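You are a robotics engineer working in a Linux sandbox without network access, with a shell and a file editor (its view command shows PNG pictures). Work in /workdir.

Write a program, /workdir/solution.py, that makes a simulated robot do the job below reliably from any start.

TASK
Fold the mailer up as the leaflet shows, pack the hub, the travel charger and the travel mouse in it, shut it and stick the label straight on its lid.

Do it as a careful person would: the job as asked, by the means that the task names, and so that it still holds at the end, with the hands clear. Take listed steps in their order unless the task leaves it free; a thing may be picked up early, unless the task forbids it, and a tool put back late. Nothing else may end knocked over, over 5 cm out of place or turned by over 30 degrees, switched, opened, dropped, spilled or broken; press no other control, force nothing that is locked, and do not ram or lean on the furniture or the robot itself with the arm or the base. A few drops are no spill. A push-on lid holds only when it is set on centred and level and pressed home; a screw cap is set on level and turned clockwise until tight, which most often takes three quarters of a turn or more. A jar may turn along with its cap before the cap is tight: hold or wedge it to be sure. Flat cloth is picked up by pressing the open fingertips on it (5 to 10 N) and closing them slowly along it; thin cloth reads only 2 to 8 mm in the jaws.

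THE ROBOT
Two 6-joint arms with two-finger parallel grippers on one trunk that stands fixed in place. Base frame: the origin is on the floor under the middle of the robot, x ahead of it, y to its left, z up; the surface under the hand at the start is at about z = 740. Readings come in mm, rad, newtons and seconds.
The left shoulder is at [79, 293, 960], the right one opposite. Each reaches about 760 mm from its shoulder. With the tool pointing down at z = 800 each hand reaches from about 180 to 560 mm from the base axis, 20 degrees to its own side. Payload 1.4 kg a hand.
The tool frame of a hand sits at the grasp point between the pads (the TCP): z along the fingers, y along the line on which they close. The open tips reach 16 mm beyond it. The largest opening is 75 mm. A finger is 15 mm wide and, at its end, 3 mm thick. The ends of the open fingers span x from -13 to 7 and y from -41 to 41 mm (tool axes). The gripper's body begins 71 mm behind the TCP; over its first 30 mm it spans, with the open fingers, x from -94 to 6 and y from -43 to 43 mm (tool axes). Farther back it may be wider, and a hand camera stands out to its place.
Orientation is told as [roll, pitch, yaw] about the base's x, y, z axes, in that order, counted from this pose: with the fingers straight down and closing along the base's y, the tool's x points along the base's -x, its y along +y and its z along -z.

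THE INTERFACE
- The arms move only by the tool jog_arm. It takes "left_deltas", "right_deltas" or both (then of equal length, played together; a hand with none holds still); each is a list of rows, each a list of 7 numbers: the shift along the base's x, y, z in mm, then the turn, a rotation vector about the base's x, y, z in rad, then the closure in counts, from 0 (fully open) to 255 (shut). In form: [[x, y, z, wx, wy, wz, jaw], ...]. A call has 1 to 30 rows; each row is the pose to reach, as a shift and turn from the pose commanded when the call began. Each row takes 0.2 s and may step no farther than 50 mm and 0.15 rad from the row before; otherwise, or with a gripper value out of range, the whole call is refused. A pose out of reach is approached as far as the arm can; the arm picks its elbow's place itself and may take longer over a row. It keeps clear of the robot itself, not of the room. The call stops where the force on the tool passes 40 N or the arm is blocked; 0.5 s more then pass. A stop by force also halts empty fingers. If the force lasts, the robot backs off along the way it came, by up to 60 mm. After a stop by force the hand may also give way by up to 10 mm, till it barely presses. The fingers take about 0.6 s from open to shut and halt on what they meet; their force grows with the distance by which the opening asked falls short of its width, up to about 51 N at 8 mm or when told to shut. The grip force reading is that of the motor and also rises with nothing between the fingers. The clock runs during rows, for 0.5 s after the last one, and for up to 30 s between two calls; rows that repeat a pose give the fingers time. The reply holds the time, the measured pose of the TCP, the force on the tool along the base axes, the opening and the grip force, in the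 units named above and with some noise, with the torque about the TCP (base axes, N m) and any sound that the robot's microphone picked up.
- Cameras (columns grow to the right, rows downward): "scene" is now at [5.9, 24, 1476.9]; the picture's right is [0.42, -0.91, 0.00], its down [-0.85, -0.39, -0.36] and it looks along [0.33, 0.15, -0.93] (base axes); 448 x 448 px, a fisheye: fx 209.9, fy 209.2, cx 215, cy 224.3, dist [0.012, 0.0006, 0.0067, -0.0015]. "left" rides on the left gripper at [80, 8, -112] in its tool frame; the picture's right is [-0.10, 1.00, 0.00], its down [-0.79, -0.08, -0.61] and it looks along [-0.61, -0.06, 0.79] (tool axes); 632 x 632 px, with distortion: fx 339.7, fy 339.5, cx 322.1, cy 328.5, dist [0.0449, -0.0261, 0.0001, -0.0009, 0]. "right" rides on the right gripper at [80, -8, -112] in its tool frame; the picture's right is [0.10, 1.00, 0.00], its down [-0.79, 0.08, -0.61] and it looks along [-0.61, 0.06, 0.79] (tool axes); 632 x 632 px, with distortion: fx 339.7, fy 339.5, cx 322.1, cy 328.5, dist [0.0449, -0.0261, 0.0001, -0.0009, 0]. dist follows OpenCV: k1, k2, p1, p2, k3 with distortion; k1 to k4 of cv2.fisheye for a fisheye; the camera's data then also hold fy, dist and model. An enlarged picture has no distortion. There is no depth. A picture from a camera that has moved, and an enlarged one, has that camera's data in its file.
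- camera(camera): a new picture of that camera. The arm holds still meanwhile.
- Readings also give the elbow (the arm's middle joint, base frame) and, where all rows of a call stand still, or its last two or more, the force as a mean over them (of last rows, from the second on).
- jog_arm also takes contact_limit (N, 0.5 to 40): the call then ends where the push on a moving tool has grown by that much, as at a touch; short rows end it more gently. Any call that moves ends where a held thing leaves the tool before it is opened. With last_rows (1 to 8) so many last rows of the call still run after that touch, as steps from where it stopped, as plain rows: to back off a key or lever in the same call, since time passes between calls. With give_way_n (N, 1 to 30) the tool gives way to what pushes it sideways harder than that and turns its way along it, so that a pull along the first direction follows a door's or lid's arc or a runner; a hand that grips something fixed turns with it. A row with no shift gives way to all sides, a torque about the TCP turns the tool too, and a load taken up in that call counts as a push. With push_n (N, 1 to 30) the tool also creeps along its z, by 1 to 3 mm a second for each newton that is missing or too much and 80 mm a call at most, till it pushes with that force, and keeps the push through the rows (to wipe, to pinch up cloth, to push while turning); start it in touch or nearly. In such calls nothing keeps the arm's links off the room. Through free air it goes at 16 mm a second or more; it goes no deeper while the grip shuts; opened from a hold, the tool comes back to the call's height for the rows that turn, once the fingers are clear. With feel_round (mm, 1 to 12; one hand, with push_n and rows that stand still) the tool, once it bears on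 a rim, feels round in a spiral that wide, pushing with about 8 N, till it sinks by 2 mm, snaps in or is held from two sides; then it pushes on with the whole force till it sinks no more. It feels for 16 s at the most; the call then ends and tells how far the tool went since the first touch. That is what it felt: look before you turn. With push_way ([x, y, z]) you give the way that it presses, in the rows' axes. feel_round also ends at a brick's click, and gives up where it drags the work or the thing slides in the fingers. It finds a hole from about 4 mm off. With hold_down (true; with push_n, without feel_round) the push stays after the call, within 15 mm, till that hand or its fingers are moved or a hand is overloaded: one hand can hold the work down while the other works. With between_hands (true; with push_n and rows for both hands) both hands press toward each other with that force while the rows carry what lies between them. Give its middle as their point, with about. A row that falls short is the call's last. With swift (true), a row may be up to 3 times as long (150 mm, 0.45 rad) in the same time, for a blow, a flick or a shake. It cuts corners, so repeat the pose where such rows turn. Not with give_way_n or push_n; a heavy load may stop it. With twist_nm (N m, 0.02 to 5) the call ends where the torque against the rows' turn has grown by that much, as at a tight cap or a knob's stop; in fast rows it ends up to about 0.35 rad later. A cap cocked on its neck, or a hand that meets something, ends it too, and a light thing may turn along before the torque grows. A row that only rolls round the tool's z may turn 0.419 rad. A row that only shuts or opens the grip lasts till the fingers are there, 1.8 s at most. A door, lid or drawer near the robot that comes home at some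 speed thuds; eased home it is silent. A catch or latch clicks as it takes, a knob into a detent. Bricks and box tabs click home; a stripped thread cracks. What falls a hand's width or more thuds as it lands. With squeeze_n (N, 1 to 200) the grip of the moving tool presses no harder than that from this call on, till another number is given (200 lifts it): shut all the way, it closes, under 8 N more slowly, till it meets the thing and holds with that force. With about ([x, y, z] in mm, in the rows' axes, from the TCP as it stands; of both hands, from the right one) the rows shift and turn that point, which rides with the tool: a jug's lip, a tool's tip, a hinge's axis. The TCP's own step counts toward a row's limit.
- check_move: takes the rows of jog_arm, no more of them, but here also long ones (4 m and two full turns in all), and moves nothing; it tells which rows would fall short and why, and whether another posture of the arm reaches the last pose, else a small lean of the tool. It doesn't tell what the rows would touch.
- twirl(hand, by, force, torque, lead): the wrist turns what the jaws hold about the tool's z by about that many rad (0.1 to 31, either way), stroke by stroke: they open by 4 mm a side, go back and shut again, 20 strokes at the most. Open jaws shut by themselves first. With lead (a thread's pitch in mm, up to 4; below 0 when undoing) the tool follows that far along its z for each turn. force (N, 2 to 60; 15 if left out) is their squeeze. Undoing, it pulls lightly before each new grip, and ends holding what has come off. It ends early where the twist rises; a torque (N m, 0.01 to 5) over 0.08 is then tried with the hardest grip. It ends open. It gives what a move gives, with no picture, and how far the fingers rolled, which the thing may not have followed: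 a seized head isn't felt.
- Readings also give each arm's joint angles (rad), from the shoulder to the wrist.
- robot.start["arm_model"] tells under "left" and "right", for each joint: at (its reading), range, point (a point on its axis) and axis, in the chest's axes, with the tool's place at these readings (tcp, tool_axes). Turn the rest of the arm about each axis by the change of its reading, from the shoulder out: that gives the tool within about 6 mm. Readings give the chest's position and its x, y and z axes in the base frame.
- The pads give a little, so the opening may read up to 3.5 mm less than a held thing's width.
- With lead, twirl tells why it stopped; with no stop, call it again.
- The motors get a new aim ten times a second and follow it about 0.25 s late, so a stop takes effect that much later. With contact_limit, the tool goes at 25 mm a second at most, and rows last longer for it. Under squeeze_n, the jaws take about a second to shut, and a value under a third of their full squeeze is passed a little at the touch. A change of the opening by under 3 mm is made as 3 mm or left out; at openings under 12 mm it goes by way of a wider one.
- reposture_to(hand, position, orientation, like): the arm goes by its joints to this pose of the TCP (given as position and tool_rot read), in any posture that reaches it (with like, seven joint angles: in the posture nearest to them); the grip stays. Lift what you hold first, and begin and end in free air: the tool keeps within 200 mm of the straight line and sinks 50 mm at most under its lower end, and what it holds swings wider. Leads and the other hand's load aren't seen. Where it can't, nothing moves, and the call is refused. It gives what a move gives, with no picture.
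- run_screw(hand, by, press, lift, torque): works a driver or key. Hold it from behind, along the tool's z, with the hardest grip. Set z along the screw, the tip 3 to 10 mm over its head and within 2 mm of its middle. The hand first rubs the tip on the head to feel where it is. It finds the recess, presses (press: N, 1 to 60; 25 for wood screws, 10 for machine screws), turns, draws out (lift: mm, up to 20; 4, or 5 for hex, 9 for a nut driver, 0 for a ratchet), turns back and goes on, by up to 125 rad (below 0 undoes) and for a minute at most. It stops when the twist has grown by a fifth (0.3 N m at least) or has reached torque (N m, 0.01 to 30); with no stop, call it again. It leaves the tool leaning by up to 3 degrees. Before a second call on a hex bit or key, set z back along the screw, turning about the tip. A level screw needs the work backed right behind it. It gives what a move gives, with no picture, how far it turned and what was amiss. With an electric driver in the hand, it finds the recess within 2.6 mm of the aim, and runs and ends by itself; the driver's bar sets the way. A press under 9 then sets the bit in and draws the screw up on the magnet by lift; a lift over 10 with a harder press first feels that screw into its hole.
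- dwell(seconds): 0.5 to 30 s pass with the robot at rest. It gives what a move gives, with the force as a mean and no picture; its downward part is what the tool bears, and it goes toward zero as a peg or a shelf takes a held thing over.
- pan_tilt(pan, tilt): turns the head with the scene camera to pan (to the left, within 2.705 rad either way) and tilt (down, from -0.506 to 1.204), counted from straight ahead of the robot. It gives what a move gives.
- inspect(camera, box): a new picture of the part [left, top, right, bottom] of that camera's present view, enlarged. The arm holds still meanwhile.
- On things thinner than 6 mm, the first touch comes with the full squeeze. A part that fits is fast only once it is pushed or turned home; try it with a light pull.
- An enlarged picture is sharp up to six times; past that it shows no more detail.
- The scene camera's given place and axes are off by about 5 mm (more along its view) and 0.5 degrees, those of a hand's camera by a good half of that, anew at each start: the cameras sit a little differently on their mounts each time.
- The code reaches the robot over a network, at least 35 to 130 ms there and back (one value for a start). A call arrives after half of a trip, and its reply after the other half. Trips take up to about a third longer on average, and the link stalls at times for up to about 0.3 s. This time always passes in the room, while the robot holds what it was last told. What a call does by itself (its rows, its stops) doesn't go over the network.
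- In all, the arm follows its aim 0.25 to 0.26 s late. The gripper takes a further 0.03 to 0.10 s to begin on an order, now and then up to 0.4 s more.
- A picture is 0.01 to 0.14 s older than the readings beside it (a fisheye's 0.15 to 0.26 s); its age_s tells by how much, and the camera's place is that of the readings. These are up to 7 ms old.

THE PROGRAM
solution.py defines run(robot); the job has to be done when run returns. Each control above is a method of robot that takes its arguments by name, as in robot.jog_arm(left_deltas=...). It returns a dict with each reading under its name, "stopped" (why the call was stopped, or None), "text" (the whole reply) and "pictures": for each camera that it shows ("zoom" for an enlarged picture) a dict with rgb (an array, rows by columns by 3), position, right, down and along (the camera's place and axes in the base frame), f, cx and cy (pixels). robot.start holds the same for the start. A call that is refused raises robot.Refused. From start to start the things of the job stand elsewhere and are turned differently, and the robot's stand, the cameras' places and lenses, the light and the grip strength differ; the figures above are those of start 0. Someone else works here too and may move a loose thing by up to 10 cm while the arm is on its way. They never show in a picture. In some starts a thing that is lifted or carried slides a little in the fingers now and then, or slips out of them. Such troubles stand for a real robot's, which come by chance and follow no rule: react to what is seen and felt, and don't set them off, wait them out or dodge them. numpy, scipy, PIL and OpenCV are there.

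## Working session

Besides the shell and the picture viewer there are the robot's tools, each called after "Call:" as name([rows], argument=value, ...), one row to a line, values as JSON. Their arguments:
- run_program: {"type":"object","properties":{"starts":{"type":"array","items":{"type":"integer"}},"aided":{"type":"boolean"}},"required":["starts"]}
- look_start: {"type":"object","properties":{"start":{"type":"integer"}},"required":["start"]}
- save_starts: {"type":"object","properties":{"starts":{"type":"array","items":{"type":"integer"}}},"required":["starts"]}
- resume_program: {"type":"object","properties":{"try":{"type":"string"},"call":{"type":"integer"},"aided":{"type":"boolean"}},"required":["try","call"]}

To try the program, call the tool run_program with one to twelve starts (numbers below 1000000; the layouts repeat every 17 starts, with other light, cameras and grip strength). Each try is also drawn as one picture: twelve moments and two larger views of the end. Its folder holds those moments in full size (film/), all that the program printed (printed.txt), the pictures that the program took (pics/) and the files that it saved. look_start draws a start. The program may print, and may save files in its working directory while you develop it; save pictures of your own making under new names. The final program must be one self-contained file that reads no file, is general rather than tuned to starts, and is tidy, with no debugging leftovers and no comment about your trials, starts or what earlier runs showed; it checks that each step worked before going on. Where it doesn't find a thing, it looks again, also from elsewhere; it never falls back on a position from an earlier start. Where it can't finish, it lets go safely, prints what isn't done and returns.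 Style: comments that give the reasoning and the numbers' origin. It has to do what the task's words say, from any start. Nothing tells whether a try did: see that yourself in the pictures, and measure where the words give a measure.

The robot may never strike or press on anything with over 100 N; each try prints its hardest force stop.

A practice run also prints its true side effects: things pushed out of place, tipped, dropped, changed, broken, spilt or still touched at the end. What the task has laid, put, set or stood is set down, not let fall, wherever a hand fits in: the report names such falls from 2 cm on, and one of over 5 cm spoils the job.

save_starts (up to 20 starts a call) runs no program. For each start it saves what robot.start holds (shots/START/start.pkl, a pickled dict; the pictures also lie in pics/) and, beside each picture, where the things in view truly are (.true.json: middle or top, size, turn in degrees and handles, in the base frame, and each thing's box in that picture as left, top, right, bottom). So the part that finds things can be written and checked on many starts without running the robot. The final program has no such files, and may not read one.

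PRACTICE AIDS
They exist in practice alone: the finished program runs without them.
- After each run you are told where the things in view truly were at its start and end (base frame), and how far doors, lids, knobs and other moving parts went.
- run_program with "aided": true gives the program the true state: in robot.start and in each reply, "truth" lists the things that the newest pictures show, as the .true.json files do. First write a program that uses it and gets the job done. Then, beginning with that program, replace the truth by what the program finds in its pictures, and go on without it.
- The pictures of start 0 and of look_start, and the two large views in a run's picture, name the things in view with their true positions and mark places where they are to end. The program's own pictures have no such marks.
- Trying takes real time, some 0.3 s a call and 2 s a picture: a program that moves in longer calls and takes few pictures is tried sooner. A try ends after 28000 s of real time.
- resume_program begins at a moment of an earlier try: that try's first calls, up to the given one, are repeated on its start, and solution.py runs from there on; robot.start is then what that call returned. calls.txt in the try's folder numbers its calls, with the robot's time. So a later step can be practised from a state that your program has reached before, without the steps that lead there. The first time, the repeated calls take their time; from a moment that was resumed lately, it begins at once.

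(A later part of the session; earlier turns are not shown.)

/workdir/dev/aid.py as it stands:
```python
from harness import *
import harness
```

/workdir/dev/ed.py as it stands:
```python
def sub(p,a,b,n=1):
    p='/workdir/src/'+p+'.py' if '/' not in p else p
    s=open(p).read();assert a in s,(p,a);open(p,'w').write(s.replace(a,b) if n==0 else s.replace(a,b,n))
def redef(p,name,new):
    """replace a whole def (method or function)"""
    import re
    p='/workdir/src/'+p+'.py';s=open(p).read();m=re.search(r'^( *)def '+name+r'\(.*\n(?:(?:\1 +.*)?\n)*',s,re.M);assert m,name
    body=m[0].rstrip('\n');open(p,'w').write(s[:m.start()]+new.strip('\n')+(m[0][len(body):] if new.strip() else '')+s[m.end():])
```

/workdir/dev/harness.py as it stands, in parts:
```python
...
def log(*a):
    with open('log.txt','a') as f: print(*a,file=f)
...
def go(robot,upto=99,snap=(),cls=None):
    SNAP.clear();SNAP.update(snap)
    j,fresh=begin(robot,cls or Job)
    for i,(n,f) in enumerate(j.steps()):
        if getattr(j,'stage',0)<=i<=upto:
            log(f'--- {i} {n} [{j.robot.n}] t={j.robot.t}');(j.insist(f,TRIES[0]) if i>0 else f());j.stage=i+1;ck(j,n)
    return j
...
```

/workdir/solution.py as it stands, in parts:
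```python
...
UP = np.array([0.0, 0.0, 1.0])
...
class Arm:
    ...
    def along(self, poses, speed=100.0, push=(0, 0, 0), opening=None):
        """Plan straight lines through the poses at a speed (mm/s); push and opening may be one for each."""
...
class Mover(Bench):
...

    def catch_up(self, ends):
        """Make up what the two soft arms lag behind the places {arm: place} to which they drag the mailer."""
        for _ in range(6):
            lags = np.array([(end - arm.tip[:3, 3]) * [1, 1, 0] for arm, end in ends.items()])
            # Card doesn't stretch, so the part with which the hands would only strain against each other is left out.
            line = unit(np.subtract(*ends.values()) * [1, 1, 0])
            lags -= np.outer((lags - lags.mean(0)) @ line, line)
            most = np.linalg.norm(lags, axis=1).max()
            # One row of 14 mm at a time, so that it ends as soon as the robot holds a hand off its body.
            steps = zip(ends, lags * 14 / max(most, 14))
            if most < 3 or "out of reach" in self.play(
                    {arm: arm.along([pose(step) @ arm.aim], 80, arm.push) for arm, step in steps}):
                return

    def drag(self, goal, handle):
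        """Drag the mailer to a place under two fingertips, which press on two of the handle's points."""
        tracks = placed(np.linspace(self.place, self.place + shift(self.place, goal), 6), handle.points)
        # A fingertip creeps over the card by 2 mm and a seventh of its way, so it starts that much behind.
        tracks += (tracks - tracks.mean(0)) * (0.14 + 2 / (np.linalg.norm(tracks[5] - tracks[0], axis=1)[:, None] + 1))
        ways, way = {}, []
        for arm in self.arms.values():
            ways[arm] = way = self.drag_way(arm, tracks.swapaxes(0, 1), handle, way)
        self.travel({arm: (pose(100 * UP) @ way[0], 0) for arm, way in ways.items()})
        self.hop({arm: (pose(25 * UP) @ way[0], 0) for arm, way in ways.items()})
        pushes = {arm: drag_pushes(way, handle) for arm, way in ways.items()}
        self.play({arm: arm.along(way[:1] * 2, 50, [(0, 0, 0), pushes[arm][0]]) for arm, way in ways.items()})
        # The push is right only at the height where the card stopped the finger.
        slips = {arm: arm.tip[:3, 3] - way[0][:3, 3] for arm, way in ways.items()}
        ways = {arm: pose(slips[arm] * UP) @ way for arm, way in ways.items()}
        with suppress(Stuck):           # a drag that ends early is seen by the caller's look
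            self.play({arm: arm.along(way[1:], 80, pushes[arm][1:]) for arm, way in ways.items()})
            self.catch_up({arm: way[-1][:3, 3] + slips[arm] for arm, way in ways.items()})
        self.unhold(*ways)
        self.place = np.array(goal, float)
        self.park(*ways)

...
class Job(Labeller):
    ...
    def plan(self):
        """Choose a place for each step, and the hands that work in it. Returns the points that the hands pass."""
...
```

```bash
cd /workdir && cp old/solution_ctx20a.py solution.py; cat runs/137_start197/log.txt | cut -c1-260
```

```text
RESUMED /workdir/ck/135_start197_175_t214.4.pkl 214.4
   183 l [372.  97.] off [-16.  -7.] P11 F[-6. -5. 12.] r0.36 dq[-14  16  -1 -56  68 -41] r [ 480. -232.] off [16.  0.] P9 F[ 2. -1. 16.] r-0.73 dq[  5  19  13  76 -30  20]
   184 l [389. 109.] off [-21.  -5.] P11 F[-5. -3. 11.] r0.56 dq[ -9   9   8 -88  73 -43] r [ 470. -229.] off [26. -0.] P8 F[ 7. -0. 16.] r-0.46 dq[  5  22   2 117 -46  30]
   185 l [404. 119.] off [-29.  -2.] P10 F[-5. -6. 16.] r0.77 dq[ -12   13   -2 -108   66  -42] r [ 455. -225.] off [31. -1.] P8 F[ 8. -1. 14.] r-0.30 dq[  4  19  12 117 -64  37]
   186 l [421. 126.] off [-34.   2.] P9 F[-10.  -1.  15.] r0.97 dq[  -9   12   -2 -134   57  -39] r [ 434. -218.] off [30. -1.] P8 F[ 7. -1. 15.] r-0.29 dq[  2  14  21  99 -76  35]
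   187 l [436. 130.] off [-42.   7.] P8 F[-10.  -1.  14.] r1.10 dq[  -7   15   -3 -167   50  -41] r [ 414. -212.] off [30. -2.] P8 F[ 7. -2. 16.] r-0.27 dq[  1  15  17  99 -88  40]
   188 l [452. 130.] off [-40.  10.] P8 F[-10.   1.  14.] r1.05 dq[  -7   16   -4 -166   29  -38] r [ 404. -208.] off [30. -1.] P8 F[ 7. -1. 16.] r-0.26 dq[  1  15  17  97 -85  37]
   189 l [466. 127.] off [-39.  13.] P8 F[-12.   3.  16.] r1.00 dq[  -7   13    0 -170   12  -35] r [ 395. -206.] off [32. -0.] P8 F[ 8. -0. 19.] r-0.24 dq[  3  11  25  92 -82  37]
   190 l [483. 123.] off [-33.  15.] P8 F[-9.  3. 12.] r0.96 dq[  -4   15   -2 -150   -1  -29] r [ 387. -204.] off [35.  2.] P8 F[ 8. -1. 18.] r-0.22 dq[  2  12  24 107 -81  35]
   191 l [484. 121.] off [-26.  15.] P8 F[-4. -0. 15.] r0.97 dq[  -2   15   -2 -124   -9  -20] r [ 387. -204.] off [38.  5.] P8 F[ 9.  1. 19.] r-0.22 dq[  0  13  25 119 -80  31]
   192 l [483. 120.] off [-19.  15.] P8 F[-2. -0. 13.] r0.99 dq[  1  19  -9 -95 -13 -14] r [ 387. -205.] off [41.  6.] P8 F[ 9.  2. 19.] r-0.22 dq[  1  13  23 134 -75  30]
   193 l [482. 119.] off [-13.  14.] P8 F[-1.  2. 12.] r1.01 dq[  1  16  -4 -78 -23  -7] r [ 386. -205.] off [43.  8.] P8 F[ 8.  2. 19.] r-0.22 dq[  0  14  22 145 -76  29]
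   194 l [482. 119.] off [-5.  4.] P3 F[ 1. -1.  7.] r0.97 dq[ -2   7  -2 -25 -15  -3] r [ 391. -205.] off [19.  2.] P3 F[ 4.  0. 14.] r-0.91 dq[  2  11  12  53 -32  12]
   195 l [480. 120.] off [-2.  1.] P-0 F[ 1. -0. -1.] r0.00 dq[ 1 -6  1  2 -4  0] r [ 389. -206.] off [ 2. -1.] P-0 F[ 0. -0. -2.] r0.00 dq[  0 -10   3   6  -7   0]
   196 l [481. 121.] off [-2.  2.] P-0 F[-0. -0. -1.] r0.00 dq[ 2 -8 -1  5 -3  0] r [ 388. -206.] off [ 2. -1.] P-0 F[-0. -1. -1.] r0.00 dq[ 2 -3 -2  4 -4  1]
[199] dragged [ 433.9 -128.8   98.7] [337.5 -10.    0. ]
   207 l [359. 119.] off [-0. -1.] P11 F[-2.  2.  1.] r0.34 dq[ -4   6   9 -31  22 -16] r [ 570. -193.] off [16. 10.] P13 F[ 2.  2. 16.] r-1.06 dq[ -6  21  10 157   9   4]
   208 l [380. 131.] off [-6. -3.] P12 F[-4. -1.  8.] r0.37 dq[ -6   7   5 -49  30 -23] r [ 555. -201.] off [25. 12.] P13 F[ 5.  2. 11.] r-1.09 dq[ -5  20   9 181  10   3]
   209 l [403. 141.] off [-9. -2.] P12 F[-4. -0.  8.] r0.46 dq[ -3   6   8 -69  33 -21] r [ 533. -210.] off [28. 11.] P12 F[ 4.  4. 13.] r-1.03 dq[ -5  22   8 172   1   7]
   210 l [425. 147.] off [-14.  -1.] P11 F[-5.  1.  6.] r0.76 dq[ -2   5   9 -83  30 -16] r [ 510. -217.] off [33. 11.] P10 F[ 5.  3. 13.] r-0.82 dq[ -3  17  13 163   1  15]
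   211 l [452. 150.] off [-14.   2.] P9 F[-5. -0.  8.] r1.00 dq[ -1   7   5 -77  14 -13] r [ 486. -223.] off [38.  8.] P8 F[ 7.  2. 11.] r-0.42 dq[ -2  18  19 153 -10  16]
   212 l [459. 148.] off [-11.   3.] P9 F[-5.  1.  9.] r0.98 dq[ -1  10  -2 -61   8 -10] r [ 470. -227.] off [37.  6.] P8 F[ 8.  3. 15.] r-0.42 dq[  1  17  22 143 -11  19]
   213 l [464. 147.] off [-9.  4.] P9 F[-5.  1.  7.] r0.97 dq[  1  10  -1 -56   6  -8] r [ 457. -229.] off [37.  6.] P8 F[ 7.  3. 16.] r-0.43 dq[  2  19  18 149 -13  20]
   214 l [466. 145.] off [-7.  4.] P9 F[-4.  1.  8.] r0.97 dq[  0   6   5 -56   2  -6] r [ 449. -230.] off [41.  6.] P8 F[ 9.  2. 18.] r-0.43 dq[  3  18  20 158 -13  23]
   215 l [465. 145.] off [-6.  4.] P9 F[-1. -1. 10.] r0.97 dq[  0   3  12 -58   1  -4] r [ 449. -230.] off [43.  6.] P8 F[ 8.  3. 15.] r-0.43 dq[  5  18  20 169 -12  25]
   216 l [465. 144.] off [-3.  2.] P5 F[-2.  1.  5.] r0.94 dq[  0   3   2 -24  -2  -2] r [ 453. -229.] off [19.  3.] P3 F[1. 1. 8.] r-0.99 dq[ 5  7 20 53  3  9]
   217 l [465. 144.] off [-0. -1.] P-0 F[ 1. -0.  1.] r0.00 dq[-1 -1  3 -3 -2  1] r [ 453. -229.] off [4. 0.] P-0 F[ 2.  1. -1.] r0.00 dq[  1 -12  19  -9   2  -1]
   218 l [466. 143.] off [ 0. -1.] P-0 F[ 0.  0. -1.] r0.00 dq[ -2 -11  10  -2  -2   0] r [ 452. -229.] off [3. 0.] P-0 F[-0. -0. -2.] r0.00 dq[  0 -10  13  -6   2  -1]
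[221] dragged [ 387.8 -106.7   68.4] [337.5 -10.    0. ]
   229 l [427. 147.] off [-21.   1.] P11 F[-7.  1. 11.] r0.83 dq[ -1  11  -5 -89  25 -20] r [ 468. -230.] off [16.  2.] P8 F[ 5.  0. 10.] r-0.57 dq[  6  12  15  75 -19  23]
   230 l [459. 146.] off [-17.   2.] P8 F[-5.  1.  9.] r1.06 dq[  2   9  -2 -81  13  -6] r [ 446. -228.] off [21.  0.] P8 F[ 7.  1. 11.] r-0.29 dq[  3  14  13  85 -46  26]
   231 l [482. 142.] off [-21.   4.] P8 F[-3.  1. 13.] r1.14 dq[ -2  10   1 -93  -7  -9] r [ 416. -224.] off [19. -1.] P8 F[ 6.  0. 11.] r-0.29 dq[  1  11  13  75 -62  28]
   232 l [508. 133.] off [-19.   6.] P8 F[-7.  3. 12.] r1.11 dq[   1    7   15 -100  -17   -5] r [ 385. -216.] off [18. -2.] P8 F[ 6. -1. 14.] r-0.27 dq[  1  11  11  69 -70  28]
   233 l [537. 117.] off [-11.   3.] P8 F[-6.  2. 11.] r1.05 dq[  4   9  16 -61 -15   7] r [ 354. -204.] off [16. -2.] P8 F[ 6. -0. 12.] r-0.21 dq[  4  11  11  55 -68  30]
   234 l [544. 111.] off [-8.  4.] P8 F[-6.  2. 10.] r1.03 dq[  4  11   8 -41 -19  11] r [ 345. -201.] off [20. -4.] P8 F[ 8. -1. 14.] r-0.17 dq[  9   6  13  63 -81  42]
   235 l [545. 110.] off [-6.  3.] P8 F[-1.  2. 10.] r1.03 dq[  4   8   9 -29 -25  13] r [ 341. -200.] off [23. -6.] P8 F[ 8. -2. 16.] r-0.14 dq[  9   6  13  70 -95  46]
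   236 l [546. 110.] off [-3.  2.] P8 F[-1.  1.  9.] r1.04 dq[  5   3  17 -25 -24  15] r [ 339. -198.] off [24. -5.] P8 F[ 8. -3. 16.] r-0.13 dq[   6    6   12   75 -102   45]
   237 l [546. 109.] off [0. 1.] P8 F[ 1. -0.  7.] r1.05 dq[  5   2  16 -10 -23  15] r [ 337. -197.] off [23. -3.] P8 F[ 8. -2. 15.] r-0.13 dq[  4  10   8  78 -96  39]
   238 l [545. 109.] off [ 3. -1.] P8 F[2. 1. 7.] r1.06 dq[  3   1  13   9 -27  15] r [ 338. -195.] off [23. -0.] P8 F[ 5. -1. 14.] r-0.14 dq[  1  10  13  75 -91  33]
   239 l [545. 108.] off [ 7. -2.] P8 F[ 3. -1.  5.] r1.07 dq[  4  -2  15  23 -27  16] r [ 337. -196.] off [21.  1.] P8 F[ 6. -0. 15.] r-0.14 dq[  0  10  10  74 -84  25]
   240 l [546. 109.] off [ 3. -0.] P3 F[-1.  2.  2.] r1.06 dq[  3  -2   2  17 -13   9] r [ 340. -197.] off [10.  0.] P3 F[ 1.  0. 10.] r-0.60 dq[  3   6   2  36 -32  13]
   241 l [544. 108.] off [-1. -1.] P-0 F[ 3. -1. -2.] r0.00 dq[ -3 -12   4   5 -11   2] r [ 338. -198.] off [ 2. -2.] P-0 F[ 0. -0. -2.] r0.00 dq[ 5 -7 -1  7 -3  3]
   242 l [544. 108.] off [-1. -0.] P-0 F[ 1. -1. -2.] r0.00 dq[  0 -12   3   4  -6   5] r [ 338. -198.] off [ 1. -1.] P-0 F[ 2.  0. -2.] r0.00 dq[ 6 -3 -1  2 -2  3]
[245] dragged [365.2 -67.   32.3] [337.5 -10.    0. ]
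EXC KeyError() [('sol', 28), ('e_m', 315), ('sol', 23)]
[248] exc: box 364,-65,742 h33 F~-0
[248] exc: box 364,-65,742 h33 F~-0 | l off [-4.4  0.   2.3] F [2 1 1] g74.8 | r off [1.4 0.7 0.3] F [-1  0 -2] g75.1
[array([167. , 486.5, 254.8]), array([-300.6, -244.8,  252.6])]
```

```bash
cd /workdir && python - <<'EOF'
import sys;sys.path.insert(0,'dev')
from ed import *
sub('e_move','''    def catch_up(self, ends):''','''    def haul(self, plans):
        """Run the plans of a drag three steps at a time, easing a fingertip that digs in before it jams."""
        while any(plans.values()):
            self.play({arm: plan[:3] for arm, plan in plans.items() if plan})
            # A drag reads up to 18 N. A digging fingertip multiplies its push, so half the excess is enough to take off.
            plans = {arm: [(joints, push + min(max(0, arm.force[2] - 18) / 2, -push[2] / 2) * UP, opening)
                           for joints, push, opening in plan[3:]] for arm, plan in plans.items()}

    def catch_up(self, ends):''')
sub('e_move','''            self.play({arm: arm.along(way[1:], 80, pushes[arm][1:]) for arm, way in ways.items()})''','''            self.haul({arm: arm.along(way[1:], 80, pushes[arm][1:]) for arm, way in ways.items()})''')
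EOF
cat > dev/stub_haul.py <<'EOF'
import sys;sys.path.insert(0,'/workdir/dev')
from aid import *
class J(Job):
    rec=None
    def play(s,plans,**k):
        try: return super().play(plans,**k)
        finally:
            if s.rec is not None: s.rec.append([(-a.push[2],a.force[2],np.linalg.norm((a.tip-a.aim)[:2,3])) for a in s.arms.values()])
    def haul(s,plans):
        s.rec=[]
        super().haul(plans)
    def unhold(s,*a):
        if s.rec is not None:
            for k,n in enumerate('lr'): log('     ',n,*['%.0f/%.0f/%.0f'%r[k] for r in s.rec])
        s.rec=None
        super().unhold(*a)
    def drag(s,goal,h):
        log('   to',goal);super().drag(goal,h)
    def raise_walls(s,side): pass
TRIES[0]=3
@safe
def run(robot): go(robot,upto=2,cls=J)
EOF
cp dev/stub_haul.py solution.py
```

```text
(no output)
```

Call:
run_program(starts=[197,20002,129,214], aided=true)

```text
start 197: the program ran to its end; ended at 304 s after 232 calls; force stops 0; side effects: none; picture: runs/138_start197/film.png
truly, at the start (base frame, mm): mailer middle [463.0, -139.0, 741.0], turned 34.0 degrees; hub middle [600.0, 290.0, 748.0], turned -77.0 degrees; mailer inside top [461.0, -135.0, 743.0], turned 34.0 degrees; travel charger middle [447.0, -354.0, 751.0], turned 97.0 degrees; travel mouse middle [408.0, 263.0, 752.0], turned 101.0 degrees; label middle [676.0, -366.0, 815.0], turned -73.0 degrees; mailer tuck flap middle [324.0, 67.0, 741.0], turned to -0.0 degrees (shut 90.0, open 0.0); mailer lid middle [369.0, 1.0, 741.0], turned to -0.0 degrees (shut 90.0, open 0.0); mailer left back ear middle [313.0, -139.0, 741.0], turned to 0.0 degrees (shut 90.0, open 0.0); mailer left wall top middle [327.0, -230.0, 741.0], turned to -0.0 degrees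 (shut 90.0, open 0.0); mailer left outer wall middle [354.0, -213.0, 741.0], turned to -0.0 degrees (shut 90.0, open 0.0); mailer left inner wall middle [301.0, -248.0, 741.0], turned to 0.0 degrees (shut 90.0, open 0.0); mailer right lid wing middle [462.0, 65.0, 741.0], turned to 0.0 degrees (shut 90.0, open 0.0); mailer left lid wing middle [275.0, -61.0, 741.0], turned to 0.0 degrees (shut 90.0, open 0.0); mailer back wall middle [416.0, -68.0, 741.0], turned to -0.0 degrees (shut 90.0, open 0.0); mailer left front ear middle [406.0, -278.0, 741.0], turned to -0.0 degrees (shut 90.0, open 0.0)
truly, at the end (base frame, mm): mailer middle [341.0, -18.0, 757.0], turned -87.0 degrees; hub middle [583.0, 296.0, 748.0], turned 40.0 degrees; mailer inside top [346.0, -18.0, 758.0], turned -87.0 degrees; travel charger middle [447.0, -354.0, 751.0], turned 97.0 degrees; travel mouse middle [529.0, 385.0, 752.0], turned 140.0 degrees; label middle [676.0, -366.0, 815.0], turned -73.0 degrees; orange clip caddy middle [390.0, 350.0, 759.0], turned -84.0 degrees; mailer right inner wall middle [352.0, -213.0, 758.0], turned to 0.2 degrees (shut 90.0, open 0.0); mailer left inner wall middle [331.0, 177.0, 758.0], turned to 0.0 degrees (shut 90.0, open 0.0); mailer right front ear middle [268.0, -147.0, 781.0], turned to 0.1 degrees (shut 90.0, open 0.0); mailer right wall top middle [351.0, -182.0, 758.0], turned to -0.2 degrees (shut 90.0, open 0.0); mailer left wall top middle [332.0, 145.0, 758.0], turned to 0.0 degrees (shut 90.0, open 0.0); mailer right outer wall middle [349.0, -150.0, 758.0], turned to 0.0 degrees (shut 90.0, open 0.0); mailer left front ear middle [254.0, 102.0, 781.0], turned to 0.1 degrees (shut 90.0, open 0.0); mailer left outer wall middle [334.0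, 114.0, 758.0], turned to 0.0 degrees (shut 90.0, open 0.0); mailer right back ear middle [430.0, -138.0, 742.0], turned to 0.0 degrees (shut 90.0, open 0.0)
truly, parts that move: mailer tuck flap turns from 90 (shut) to 0 (open) degrees: -0 at the start, -0 to -0 on the way, 0 at the end; mailer lid turns from 90 (shut) to 0 (open) degrees: -0 at the start, -0 to 10.9 on the way, 0.6 at the end; mailer left back ear turns from 90 (shut) to 0 (open) degrees: 0 at the start, 0 to 0.1 on the way, 0.1 at the end; mailer left wall top turns from 90 (shut) to 0 (open) degrees: -0 at the start, -0 to -0 on the way, 0 at the end; mailer left outer wall turns from 90 (shut) to 0 (open) degrees: -0 at the start, -0 to -0 on the way, 0 at the end; mailer left inner wall turns from 90 (shut) to 0 (open) degrees: 0 at the start, 0 to 0 on the way, 0 at the end; mailer right lid wing turns from 90 (shut) to 0 (open) degrees: 0 at the start, 0 to 0.1 on the way, 0.1 at the end; mailer left lid wing turns from 90 (shut) to 0 (open) degrees: 0 at the start, 0 to 0.1 on the way, 0 at the end

start 20002: the program ran to its end; ended at 303 s after 237 calls; force stops 0; side effects: none; picture: runs/138_start20002/film.png
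truly, at the start (base frame, mm): mailer middle [463.0, -139.0, 741.0], turned 34.0 degrees; hub middle [600.0, 290.0, 748.0], turned -77.0 degrees; mailer inside top [461.0, -135.0, 743.0], turned 34.0 degrees; travel charger middle [447.0, -354.0, 751.0], turned 97.0 degrees; travel mouse middle [408.0, 263.0, 752.0], turned 101.0 degrees; label middle [676.0, -366.0, 815.0], turned -73.0 degrees; mailer tuck flap middle [324.0, 67.0, 741.0], turned to -0.0 degrees (shut 90.0, open 0.0); mailer lid middle [369.0, 1.0, 741.0], turned to -0.0 degrees (shut 90.0, open 0.0); mailer left lid wing middle [275.0, -61.0, 741.0], turned to 0.0 degrees (shut 90.0, open 0.0); mailer right lid wing middle [462.0, 65.0, 741.0], turned to 0.0 degrees (shut 90.0, open 0.0); mailer back wall middle [416.0, -68.0, 741.0], turned to -0.0 degrees (shut 90.0, open 0.0); mailer left back ear middle [313.0, -139.0, 741.0], turned to 0.0 degrees (shut 90.0, open 0.0); mailer right back ear middle [520.0, 0.0, 741.0], turned to 0.0 degrees (shut 90.0, open 0.0); mailer left front ear middle [406.0, -278.0, 741.0], turned to -0.0 degrees (shut 90.0, open 0.0); mailer left inner wall middle [301.0, -248.0, 741.0], turned to 0.0 degrees (shut 90.0, open 0.0); mailer left outer wall middle [354.0, -213.0, 741.0], turned to -0.0 degrees (shut 90.0, open 0.0)
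truly, at the end (base frame, mm): mailer middle [320.0, -6.0, 742.0], turned -89.0 degrees; hub middle [587.0, 281.0, 748.0], turned 38.0 degrees; mailer inside top [324.0, -6.0, 743.0], turned -89.0 degrees; travel charger middle [447.0, -354.0, 751.0], turned 97.0 degrees; travel mouse middle [519.0, 398.0, 752.0], turned 101.0 degrees; label middle [676.0, -366.0, 815.0], turned -73.0 degrees; orange clip caddy middle [390.0, 350.0, 759.0], turned -84.0 degrees; mailer right inner wall middle [325.0, -201.0, 742.0], turned to 0.1 degrees (shut 90.0, open 0.0); mailer left inner wall middle [315.0, 189.0, 742.0], turned to 0.2 degrees (shut 90.0, open 0.0); mailer right wall top middle [324.0, -170.0, 742.0], turned to -0.1 degrees (shut 90.0, open 0.0); mailer left wall top middle [316.0, 158.0, 742.0], turned to -0.2 degrees (shut 90.0, open 0.0); mailer right front ear middle [240.0, -133.0, 742.0], turned to 0.0 degrees (shut 90.0, open 0.0); mailer right outer wall middle [323.0, -138.0, 742.0], turned to 0.0 degrees (shut 90.0, open 0.0); mailer left outer wall middle [317.0, 126.0, 742.0], turned to 0.0 degrees (shut 90.0, open 0.0); mailer left front ear middle [233.0, 117.0, 742.0], turned to 0.0 degrees (shut 90.0, open 0.0); mailer right back ear middle [406.0, -129.0, 749.0], turned to 0.1 degrees (shut 90.0, open 0.0)
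truly, parts that move: mailer tuck flap turns from 90 (shut) to 0 (open) degrees: -0 at the start, -0 to 0.1 on the way, 0.1 at the end; mailer lid turns from 90 (shut) to 0 (open) degrees: -0 at the start, -0 to 10.7 on the way, 0.5 at the end; mailer left lid wing turns from 90 (shut) to 0 (open) degrees: 0 at the start, 0 to 0.2 on the way, 0 at the end; mailer right lid wing turns from 90 (shut) to 0 (open) degrees: 0 at the start, 0 to 0 on the way, 0 at the end; mailer back wall turns from 90 (shut) to 0 (open) degrees: -0 at the start, -0.6 to 37.2 on the way, 15.1 at the end; mailer left back ear turns from 90 (shut) to 0 (open) degrees: 0 at the start, 0 to 0.1 on the way, 0.1 at the end; mailer right back ear turns from 90 (shut) to 0 (open) degrees: 0 at the start, 0 to 0.1 on the way, 0.1 at the end; mailer left front ear turns from 90 (shut) to 0 (open) degrees: -0 at the start, -2.1 to -0 on the way, 0 at the end

start 129: the program ran to its end; ended at 289 s after 233 calls; force stops 0; side effects: none; picture: runs/138_start129/film.png
truly, at the start (base frame, mm): mailer middle [463.0, -139.0, 741.0], turned 34.0 degrees; mailer inside top [461.0, -135.0, 743.0], turned 34.0 degrees; travel charger middle [447.0, -354.0, 751.0], turned 97.0 degrees; travel mouse middle [408.0, 263.0, 752.0], turned 101.0 degrees; label middle [676.0, -366.0, 815.0], turned -73.0 degrees; mailer tuck flap middle [324.0, 67.0, 741.0], turned to -0.0 degrees (shut 90.0, open 0.0); mailer lid middle [369.0, 1.0, 741.0], turned to -0.0 degrees (shut 90.0, open 0.0); mailer left lid wing middle [275.0, -61.0, 741.0], turned to 0.0 degrees (shut 90.0, open 0.0); mailer right lid wing middle [462.0, 65.0, 741.0], turned to 0.0 degrees (shut 90.0, open 0.0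); mailer back wall middle [416.0, -68.0, 741.0], turned to -0.0 degrees (shut 90.0, open 0.0); mailer left back ear middle [313.0, -139.0, 741.0], turned to 0.0 degrees (shut 90.0, open 0.0); mailer left inner wall middle [301.0, -248.0, 741.0], turned to 0.0 degrees (shut 90.0, open 0.0); mailer right back ear middle [520.0, 0.0, 741.0], turned to 0.0 degrees (shut 90.0, open 0.0); mailer left front ear middle [406.0, -278.0, 741.0], turned to -0.0 degrees (shut 90.0, open 0.0); mailer left wall top middle [327.0, -230.0, 741.0], turned to -0.0 degrees (shut 90.0, open 0.0); orange clip caddy middle [390.0, 350.0, 759.0], turned -84.0 degrees
truly, at the end (base frame, mm): mailer middle [344.0, -22.0, 757.0], turned -89.0 degrees; hub middle [588.0, 293.0, 748.0], turned -40.0 degrees; mailer inside top [348.0, -22.0, 757.0], turned -89.0 degrees; travel charger middle [447.0, -354.0, 751.0], turned 97.0 degrees; travel mouse middle [523.0, 394.0, 752.0], turned 100.0 degrees; label middle [676.0, -366.0, 815.0], turned -73.0 degrees; orange clip caddy middle [390.0, 350.0, 759.0], turned -84.0 degrees; mailer right inner wall middle [348.0, -217.0, 757.0], turned to 0.2 degrees (shut 90.0, open 0.0); mailer right front ear middle [266.0, -148.0, 779.0], turned to 0.0 degrees (shut 90.0, open 0.0); mailer right wall top middle [347.0, -185.0, 757.0], turned to -0.2 degrees (shut 90.0, open 0.0); mailer left inner wall middle [340.0, 173.0, 757.0], turned to 0.0 degrees (shut 90.0, open 0.0); mailer right outer wall middle [347.0, -154.0, 757.0], turned to 0.0 degrees (shut 90.0, open 0.0); mailer left wall top middle [340.0, 142.0, 757.0], turned to -0.0 degrees (shut 90.0, open 0.0); mailer left front ear middle [260.0, 101.0, 779.0], turned to 0.1 degrees (shut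 90.0, open 0.0); mailer left outer wall middle [341.0, 110.0, 757.0], turned to 0.0 degrees (shut 90.0, open 0.0); mailer right back ear middle [428.0, -145.0, 742.0], turned to 0.0 degrees (shut 90.0, open 0.0)
truly, parts that move: mailer tuck flap turns from 90 (shut) to 0 (open) degrees: -0 at the start, -0 to -0 on the way, 0 at the end; mailer lid turns from 90 (shut) to 0 (open) degrees: -0 at the start, -0 to 11 on the way, 0.4 at the end; mailer left lid wing turns from 90 (shut) to 0 (open) degrees: 0 at the start, 0 to 0 on the way, 0 at the end; mailer right lid wing turns from 90 (shut) to 0 (open) degrees: 0 at the start, 0 to 0.1 on the way, 0.1 at the end; mailer back wall turns from 90 (shut) to 0 (open) degrees: -0 at the start, -0.6 to 37.5 on the way, 15.2 at the end; mailer left back ear turns from 90 (shut) to 0 (open) degrees: 0 at the start, 0 to 0 on the way, 0 at the end; mailer left inner wall turns from 90 (shut) to 0 (open) degrees: 0 at the start, 0 to 0 on the way, 0 at the end; mailer right back ear turns from 90 (shut) to 0 (open) degrees: 0 at the start, 0 to 0 on the way, 0 at the end

start 214: the program ran to its end; ended at 298 s after 235 calls; force stops 0; side effects: none; picture: runs/138_start214/film.png
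truly, at the start (base frame, mm): mailer middle [463.0, -139.0, 741.0], turned 34.0 degrees; hub middle [600.0, 290.0, 748.0], turned -77.0 degrees; mailer inside top [461.0, -135.0, 743.0], turned 34.0 degrees; travel charger middle [447.0, -354.0, 751.0], turned 97.0 degrees; travel mouse middle [408.0, 263.0, 752.0], turned 101.0 degrees; label middle [676.0, -366.0, 815.0], turned -73.0 degrees; mailer tuck flap middle [324.0, 67.0, 741.0], turned to -0.0 degrees (shut 90.0, open 0.0); mailer lid middle [369.0, 1.0, 741.0], turned to -0.0 degrees (shut 90.0, open 0.0); mailer left wall top middle [327.0, -230.0, 741.0], turned to -0.0 degrees (shut 90.0, open 0.0); mailer left inner wall middle [301.0, -248.0, 741.0], turned to 0.0 degrees (shut 90.0, open 0.0); mailer left outer wall middle [354.0, -213.0, 741.0], turned to -0.0 degrees (shut 90.0, open 0.0); mailer right lid wing middle [462.0, 65.0, 741.0], turned to 0.0 degrees (shut 90.0, open 0.0); mailer left back ear middle [313.0, -139.0, 741.0], turned to 0.0 degrees (shut 90.0, open 0.0); mailer left front ear middle [406.0, -278.0, 741.0], turned to -0.0 degrees (shut 90.0, open 0.0); mailer left lid wing middle [275.0, -61.0, 741.0], turned to 0.0 degrees (shut 90.0, open 0.0); mailer back wall middle [416.0, -68.0, 741.0], turned to -0.0 degrees (shut 90.0, open 0.0)
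truly, at the end (base frame, mm): mailer middle [343.0, -20.0, 758.0], turned -88.0 degrees; hub middle [590.0, 277.0, 748.0], turned 39.0 degrees; mailer inside top [347.0, -20.0, 758.0], turned -88.0 degrees; travel charger middle [447.0, -354.0, 751.0], turned 97.0 degrees; travel mouse middle [526.0, 387.0, 752.0], turned 139.0 degrees; label middle [676.0, -366.0, 815.0], turned -73.0 degrees; orange clip caddy middle [390.0, 350.0, 759.0], turned -84.0 degrees; mailer right inner wall middle [349.0, -215.0, 758.0], turned to 0.2 degrees (shut 90.0, open 0.0); mailer right front ear middle [266.0, -147.0, 781.0], turned to 0.0 degrees (shut 90.0, open 0.0); mailer right wall top middle [348.0, -183.0, 758.0], turned to -0.2 degrees (shut 90.0, open 0.0); mailer left inner wall middle [338.0, 175.0, 758.0], turned to 0.0 degrees (shut 90.0, open 0.0); mailer right outer wall middle [347.0, -152.0, 758.0], turned to 0.0 degrees (shut 90.0, open 0.0); mailer left wall top middle [339.0, 144.0, 758.0], turned to 0.0 degrees (shut 90.0, open 0.0); mailer left front ear middle [259.0, 103.0, 781.0], turned to 0.1 degrees (shut 90.0, open 0.0); mailer left outer wall middle [339.0, 112.0, 758.0], turned to 0.0 degrees (shut 90.0, open 0.0); mailer right back ear middle [428.0, -142.0, 742.0], turned to 0.0 degrees (shut 90.0, open 0.0)
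truly, parts that move: mailer tuck flap turns from 90 (shut) to 0 (open) degrees: -0 at the start, -0 to -0 on the way, 0 at the end; mailer lid turns from 90 (shut) to 0 (open) degrees: -0 at the start, -0.1 to 10.8 on the way, 0.4 at the end; mailer left wall top turns from 90 (shut) to 0 (open) degrees: -0 at the start, -0 to -0 on the way, 0 at the end; mailer left inner wall turns from 90 (shut) to 0 (open) degrees: 0 at the start, 0 to 0 on the way, 0 at the end; mailer left outer wall turns from 90 (shut) to 0 (open) degrees: -0 at the start, -0 to -0 on the way, 0 at the end; mailer right lid wing turns from 90 (shut) to 0 (open) degrees: 0 at the start, 0 to 0 on the way, 0 at the end; mailer left back ear turns from 90 (shut) to 0 (open) degrees: 0 at the start, 0 to 0.1 on the way, 0.1 at the end; mailer left front ear turns from 90 (shut) to 0 (open) degrees: -0 at the start, -0 to 0.1 on the way, 0.1 at the end
```

```bash
cd /workdir && cp old/solution_ctx20a.py solution.py; for d in runs/138_start*; do echo "== $d"; sed -n '/--- 2/,$p' $d/log.txt | grep -v "survey\|tipped\|under\|prised" | cut -c1-200; done
```

```text
== runs/138_start129
--- 2 opening the blank [132] t=155.3
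   to [ 425.  -118.6   93.3]
      l 11/14/23 11/16/32 9/17/40 8/16/42 8/17/42 8/18/46 8/18/47 8/16/48 8/16/48
      r 9/15/22 8/16/35 8/15/33 8/16/34 8/16/34 8/18/35 8/16/36 8/19/37 8/20/38
[152] dragged [ 432.3 -120.4   96.7] [337.5 -10.    0. ]
   to [388.1 -92.2  62.2]
      l 12/8/6 13/9/14 11/8/13 10/7/17 10/5/10 10/6/8 10/4/6 10/7/4
      r 13/13/25 12/14/39 9/17/45 8/18/47 8/19/45 8/18/49 8/18/51 8/18/53
[171] dragged [387.3 -98.5  65.9] [337.5 -10.    0. ]
   to [357.3 -54.5  31.1]
      l 9/16/30 8/25/48 4/10/15 4/10/4 4/5/1 4/8/3 4/6/7 4/4/10 4/2/13
      r 8/12/22 8/11/22 8/14/23 8/15/23 8/14/22 8/17/24 8/13/24 8/13/23 8/13/22
[191] dragged [362.3 -62.5  31.2] [337.5 -10.    0. ]
   to [337.5 -10.    0. ]
      l 8/11/19 8/24/41 5/16/21 5/9/8 5/11/8 5/9/6 5/7/5 5/8/5 5/6/8 5/3/11
      r 9/14/28 8/15/34 8/15/29 8/16/30 8/18/34 8/19/36 8/18/36 8/19/35 8/17/34 8/16/33
[212] dragged [340.5 -16.4   0.8] [337.5 -10.    0. ]
CHECKPOINT opening the blank 138_start129 233
== runs/138_start197
--- 2 opening the blank [133] t=161.7
   to [ 426.6 -125.    92.6]
      l 11/12/16 10/12/23 8/13/28 8/16/32 8/15/34 8/16/37 8/14/37
      r 9/12/18 8/13/26 8/12/22 8/14/20 8/13/18 8/13/17 8/14/15
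[151] dragged [ 431.6 -128.7   97.5] [337.5 -10.    0. ]
   to [389.2 -96.4  61.7]
      l 11/17/21 12/14/25 10/18/37 9/19/42 9/16/40 9/16/39 9/16/38
      r 13/11/19 12/11/26 9/12/32 8/13/32 8/13/26 8/14/24 8/13/23
[169] dragged [ 401.7 -102.4   63.8] [337.5 -10.    0. ]
   to [357.9 -56.5  30.9]
      l 8/9/18 8/14/25 8/19/26 8/15/21 8/11/14 8/11/10 8/9/7 8/8/6 8/8/7 8/4/8
      r 13/13/24 10/12/31 8/16/39 8/18/43 8/17/40 8/18/40 8/18/39 8/20/39 8/18/39 8/20/39
[190] dragged [363.6 -63.7  31.8] [337.5 -10.    0. ]
   to [337.5 -10.    0. ]
      l 8/23/26 5/27/46 3/15/19 3/12/9 3/10/5 3/5/3 3/6/8 3/4/13 3/2/16 3/-0/16
      r 9/10/28 8/14/32 8/17/26 8/19/29 8/16/29 8/16/28 8/16/27 8/16/27 8/17/27 8/15/26
[210] dragged [341.4 -20.2   1.9] [337.5 -10.    0. ]
CHECKPOINT opening the blank 138_start197 232
== runs/138_start20002
--- 2 opening the blank [124] t=153.3
   to [ 420.9 -126.4   92.6]
      l 11/15/20 10/14/26 9/14/28 8/13/30 8/13/27 8/13/26
      r 9/13/19 9/14/20 10/13/18 10/15/20 10/17/19 10/14/20
[141] dragged [ 426.9 -132.8   94. ] [320.5 -10.    0. ]
   to [379.8 -97.3  61.8]
      l 11/13/15 12/16/23 11/14/27 10/15/28 10/15/29 10/14/32 10/12/30 10/15/28
      r 13/15/24 11/12/32 8/13/35 8/15/37 8/17/36 8/20/39 8/19/42 8/17/44
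[160] dragged [ 385.1 -102.3   64. ] [320.5 -10.    0. ]
   to [344.7 -56.9  30.9]
      l 9/17/29 8/20/44 7/25/46 4/6/8 4/3/3 4/6/5 4/3/9 4/1/13 4/1/14 4/1/13
      r 12/11/27 9/12/34 8/15/38 8/18/36 8/18/36 8/17/37 8/16/35 8/15/32 8/16/30 8/15/27
[181] dragged [343.6 -64.   33.1] [320.5 -10.    0. ]
   to [320.5 -10.    0. ]
      l 10/17/26 8/19/41 7/30/59 7/28/56 7/25/60 7/23/57 7/22/49 7/19/42 7/22/36 7/19/30
      r 8/12/26 8/12/27 8/15/28 8/15/28 8/15/27 8/16/24 8/16/23 8/13/23 8/17/23 8/17/23
[201] dragged [329.7 -22.8   1.1] [320.5 -10.    0. ]
   to [320.5 -10.    0. ]
      l 8/19/6 7/19/10 7/18/11
      r 11/17/5 11/12/13 11/10/10
[215] dragged [322.1 -10.9  -0.7] [320.5 -10.    0. ]
CHECKPOINT opening the blank 138_start20002 237
== runs/138_start214
--- 2 opening the blank [133] t=157.6
   to [ 422.5 -121.3   93. ]
      l 11/13/19 11/15/30 9/17/35 8/16/39 8/14/37 8/16/36 8/14/35 8/14/34
      r 9/15/19 8/15/29 8/15/29 8/15/31 8/14/29 8/17/29 8/17/28 8/18/28
[152] dragged [ 426.7 -123.9   97.3] [334.5 -10.    0. ]
   to [385.5 -94.   62. ]
      l 11/17/20 13/13/21 11/15/30 10/16/34 10/14/32 10/15/28 10/14/25 10/16/21 10/15/18 10/15/15
      r 13/13/21 12/12/30 9/14/37 8/16/40 8/17/39 8/17/38 8/15/36 8/14/33 8/15/31 8/16/29
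[173] dragged [392.2 -98.8  62.8] [334.5 -10.    0. ]
   to [354.5 -55.3  31. ]
      l 8/20/30 7/27/47 3/19/27 3/7/5 3/6/3 3/4/9 3/4/13 3/0/16 3/1/17
      r 13/11/19 10/10/25 8/14/27 8/15/24 8/12/23 8/14/25 8/15/24 8/14/23 8/14/22
[193] dragged [360.6 -64.6  31.9] [334.5 -10.    0. ]
   to [334.5 -10.    0. ]
      l 8/20/25 7/27/49 3/19/26 3/14/14 3/11/9 3/8/5 3/10/5 3/7/9 3/5/14 3/2/16
      r 9/12/28 8/12/30 8/13/23 8/17/26 8/17/27 8/19/31 8/18/31 8/18/31 8/15/30 8/18/29
[214] dragged [338.3 -17.5   0.7] [334.5 -10.    0. ]
CHECKPOINT opening the blank 138_start214 235
```

```bash
cd /workdir && python - <<'EOF'
import sys;sys.path.insert(0,'dev')
from ed import *
redef('e_move','haul','''    def haul(self, plans):
        """Play the plans of a drag three steps at a time, so that a fingertip that digs in is eased before it jams."""
        heard, eased = "", dict.fromkeys(plans, 0.0)
        for i in range(0, max(map(len, plans.values())), 3):
            for arm in plans:           # a drag reads up to 18 N; digging in makes more than twice as much of a push
                eased[arm] += max(0, arm.force[2] - 18) / 2
            heard += self.play({arm: [(joints, np.r_[push[:2], min(push[2] + eased[arm], -3)], opening)
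                                      for joints, push, opening in plan[i:i + 3] or plan[-1:]]
                                for arm, plan in plans.items()})
        return heard
''')
sub('e_move','''"out of reach" in self.play(''','''"out of reach" in self.haul(''')
EOF
python dev/build.py && diff old/solution_ctx20a.py solution.py; cp solution.py old/solution_ctx21a.py; cp -r src old/src_ctx21a
```

```text
/workdir/solution.py 2522 lines; 0 long; unused: ['run']
1390a1391,1401
>     def haul(self, plans):
>         """Play the plans of a drag three steps at a time, so that a fingertip that digs in is eased before it jams."""
>         heard, eased = "", dict.fromkeys(plans, 0.0)
>         for i in range(0, max(map(len, plans.values())), 3):
>             for arm in plans:           # a drag reads up to 18 N; digging in makes more than twice as much of a push
>                 eased[arm] += max(0, arm.force[2] - 18) / 2
>             heard += self.play({arm: [(joints, np.r_[push[:2], min(push[2] + eased[arm], -3)], opening)
>                                       for joints, push, opening in plan[i:i + 3] or plan[-1:]]
>                                 for arm, plan in plans.items()})
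>         return heard
> 
1401c1412
<             if most < 3 or "out of reach" in self.play(
---
>             if most < 3 or "out of reach" in self.haul(
1421c1432
<             self.play({arm: arm.along(way[1:], 80, pushes[arm][1:]) for arm, way in ways.items()})
---
>             self.haul({arm: arm.along(way[1:], 80, pushes[arm][1:]) for arm, way in ways.items()})
```

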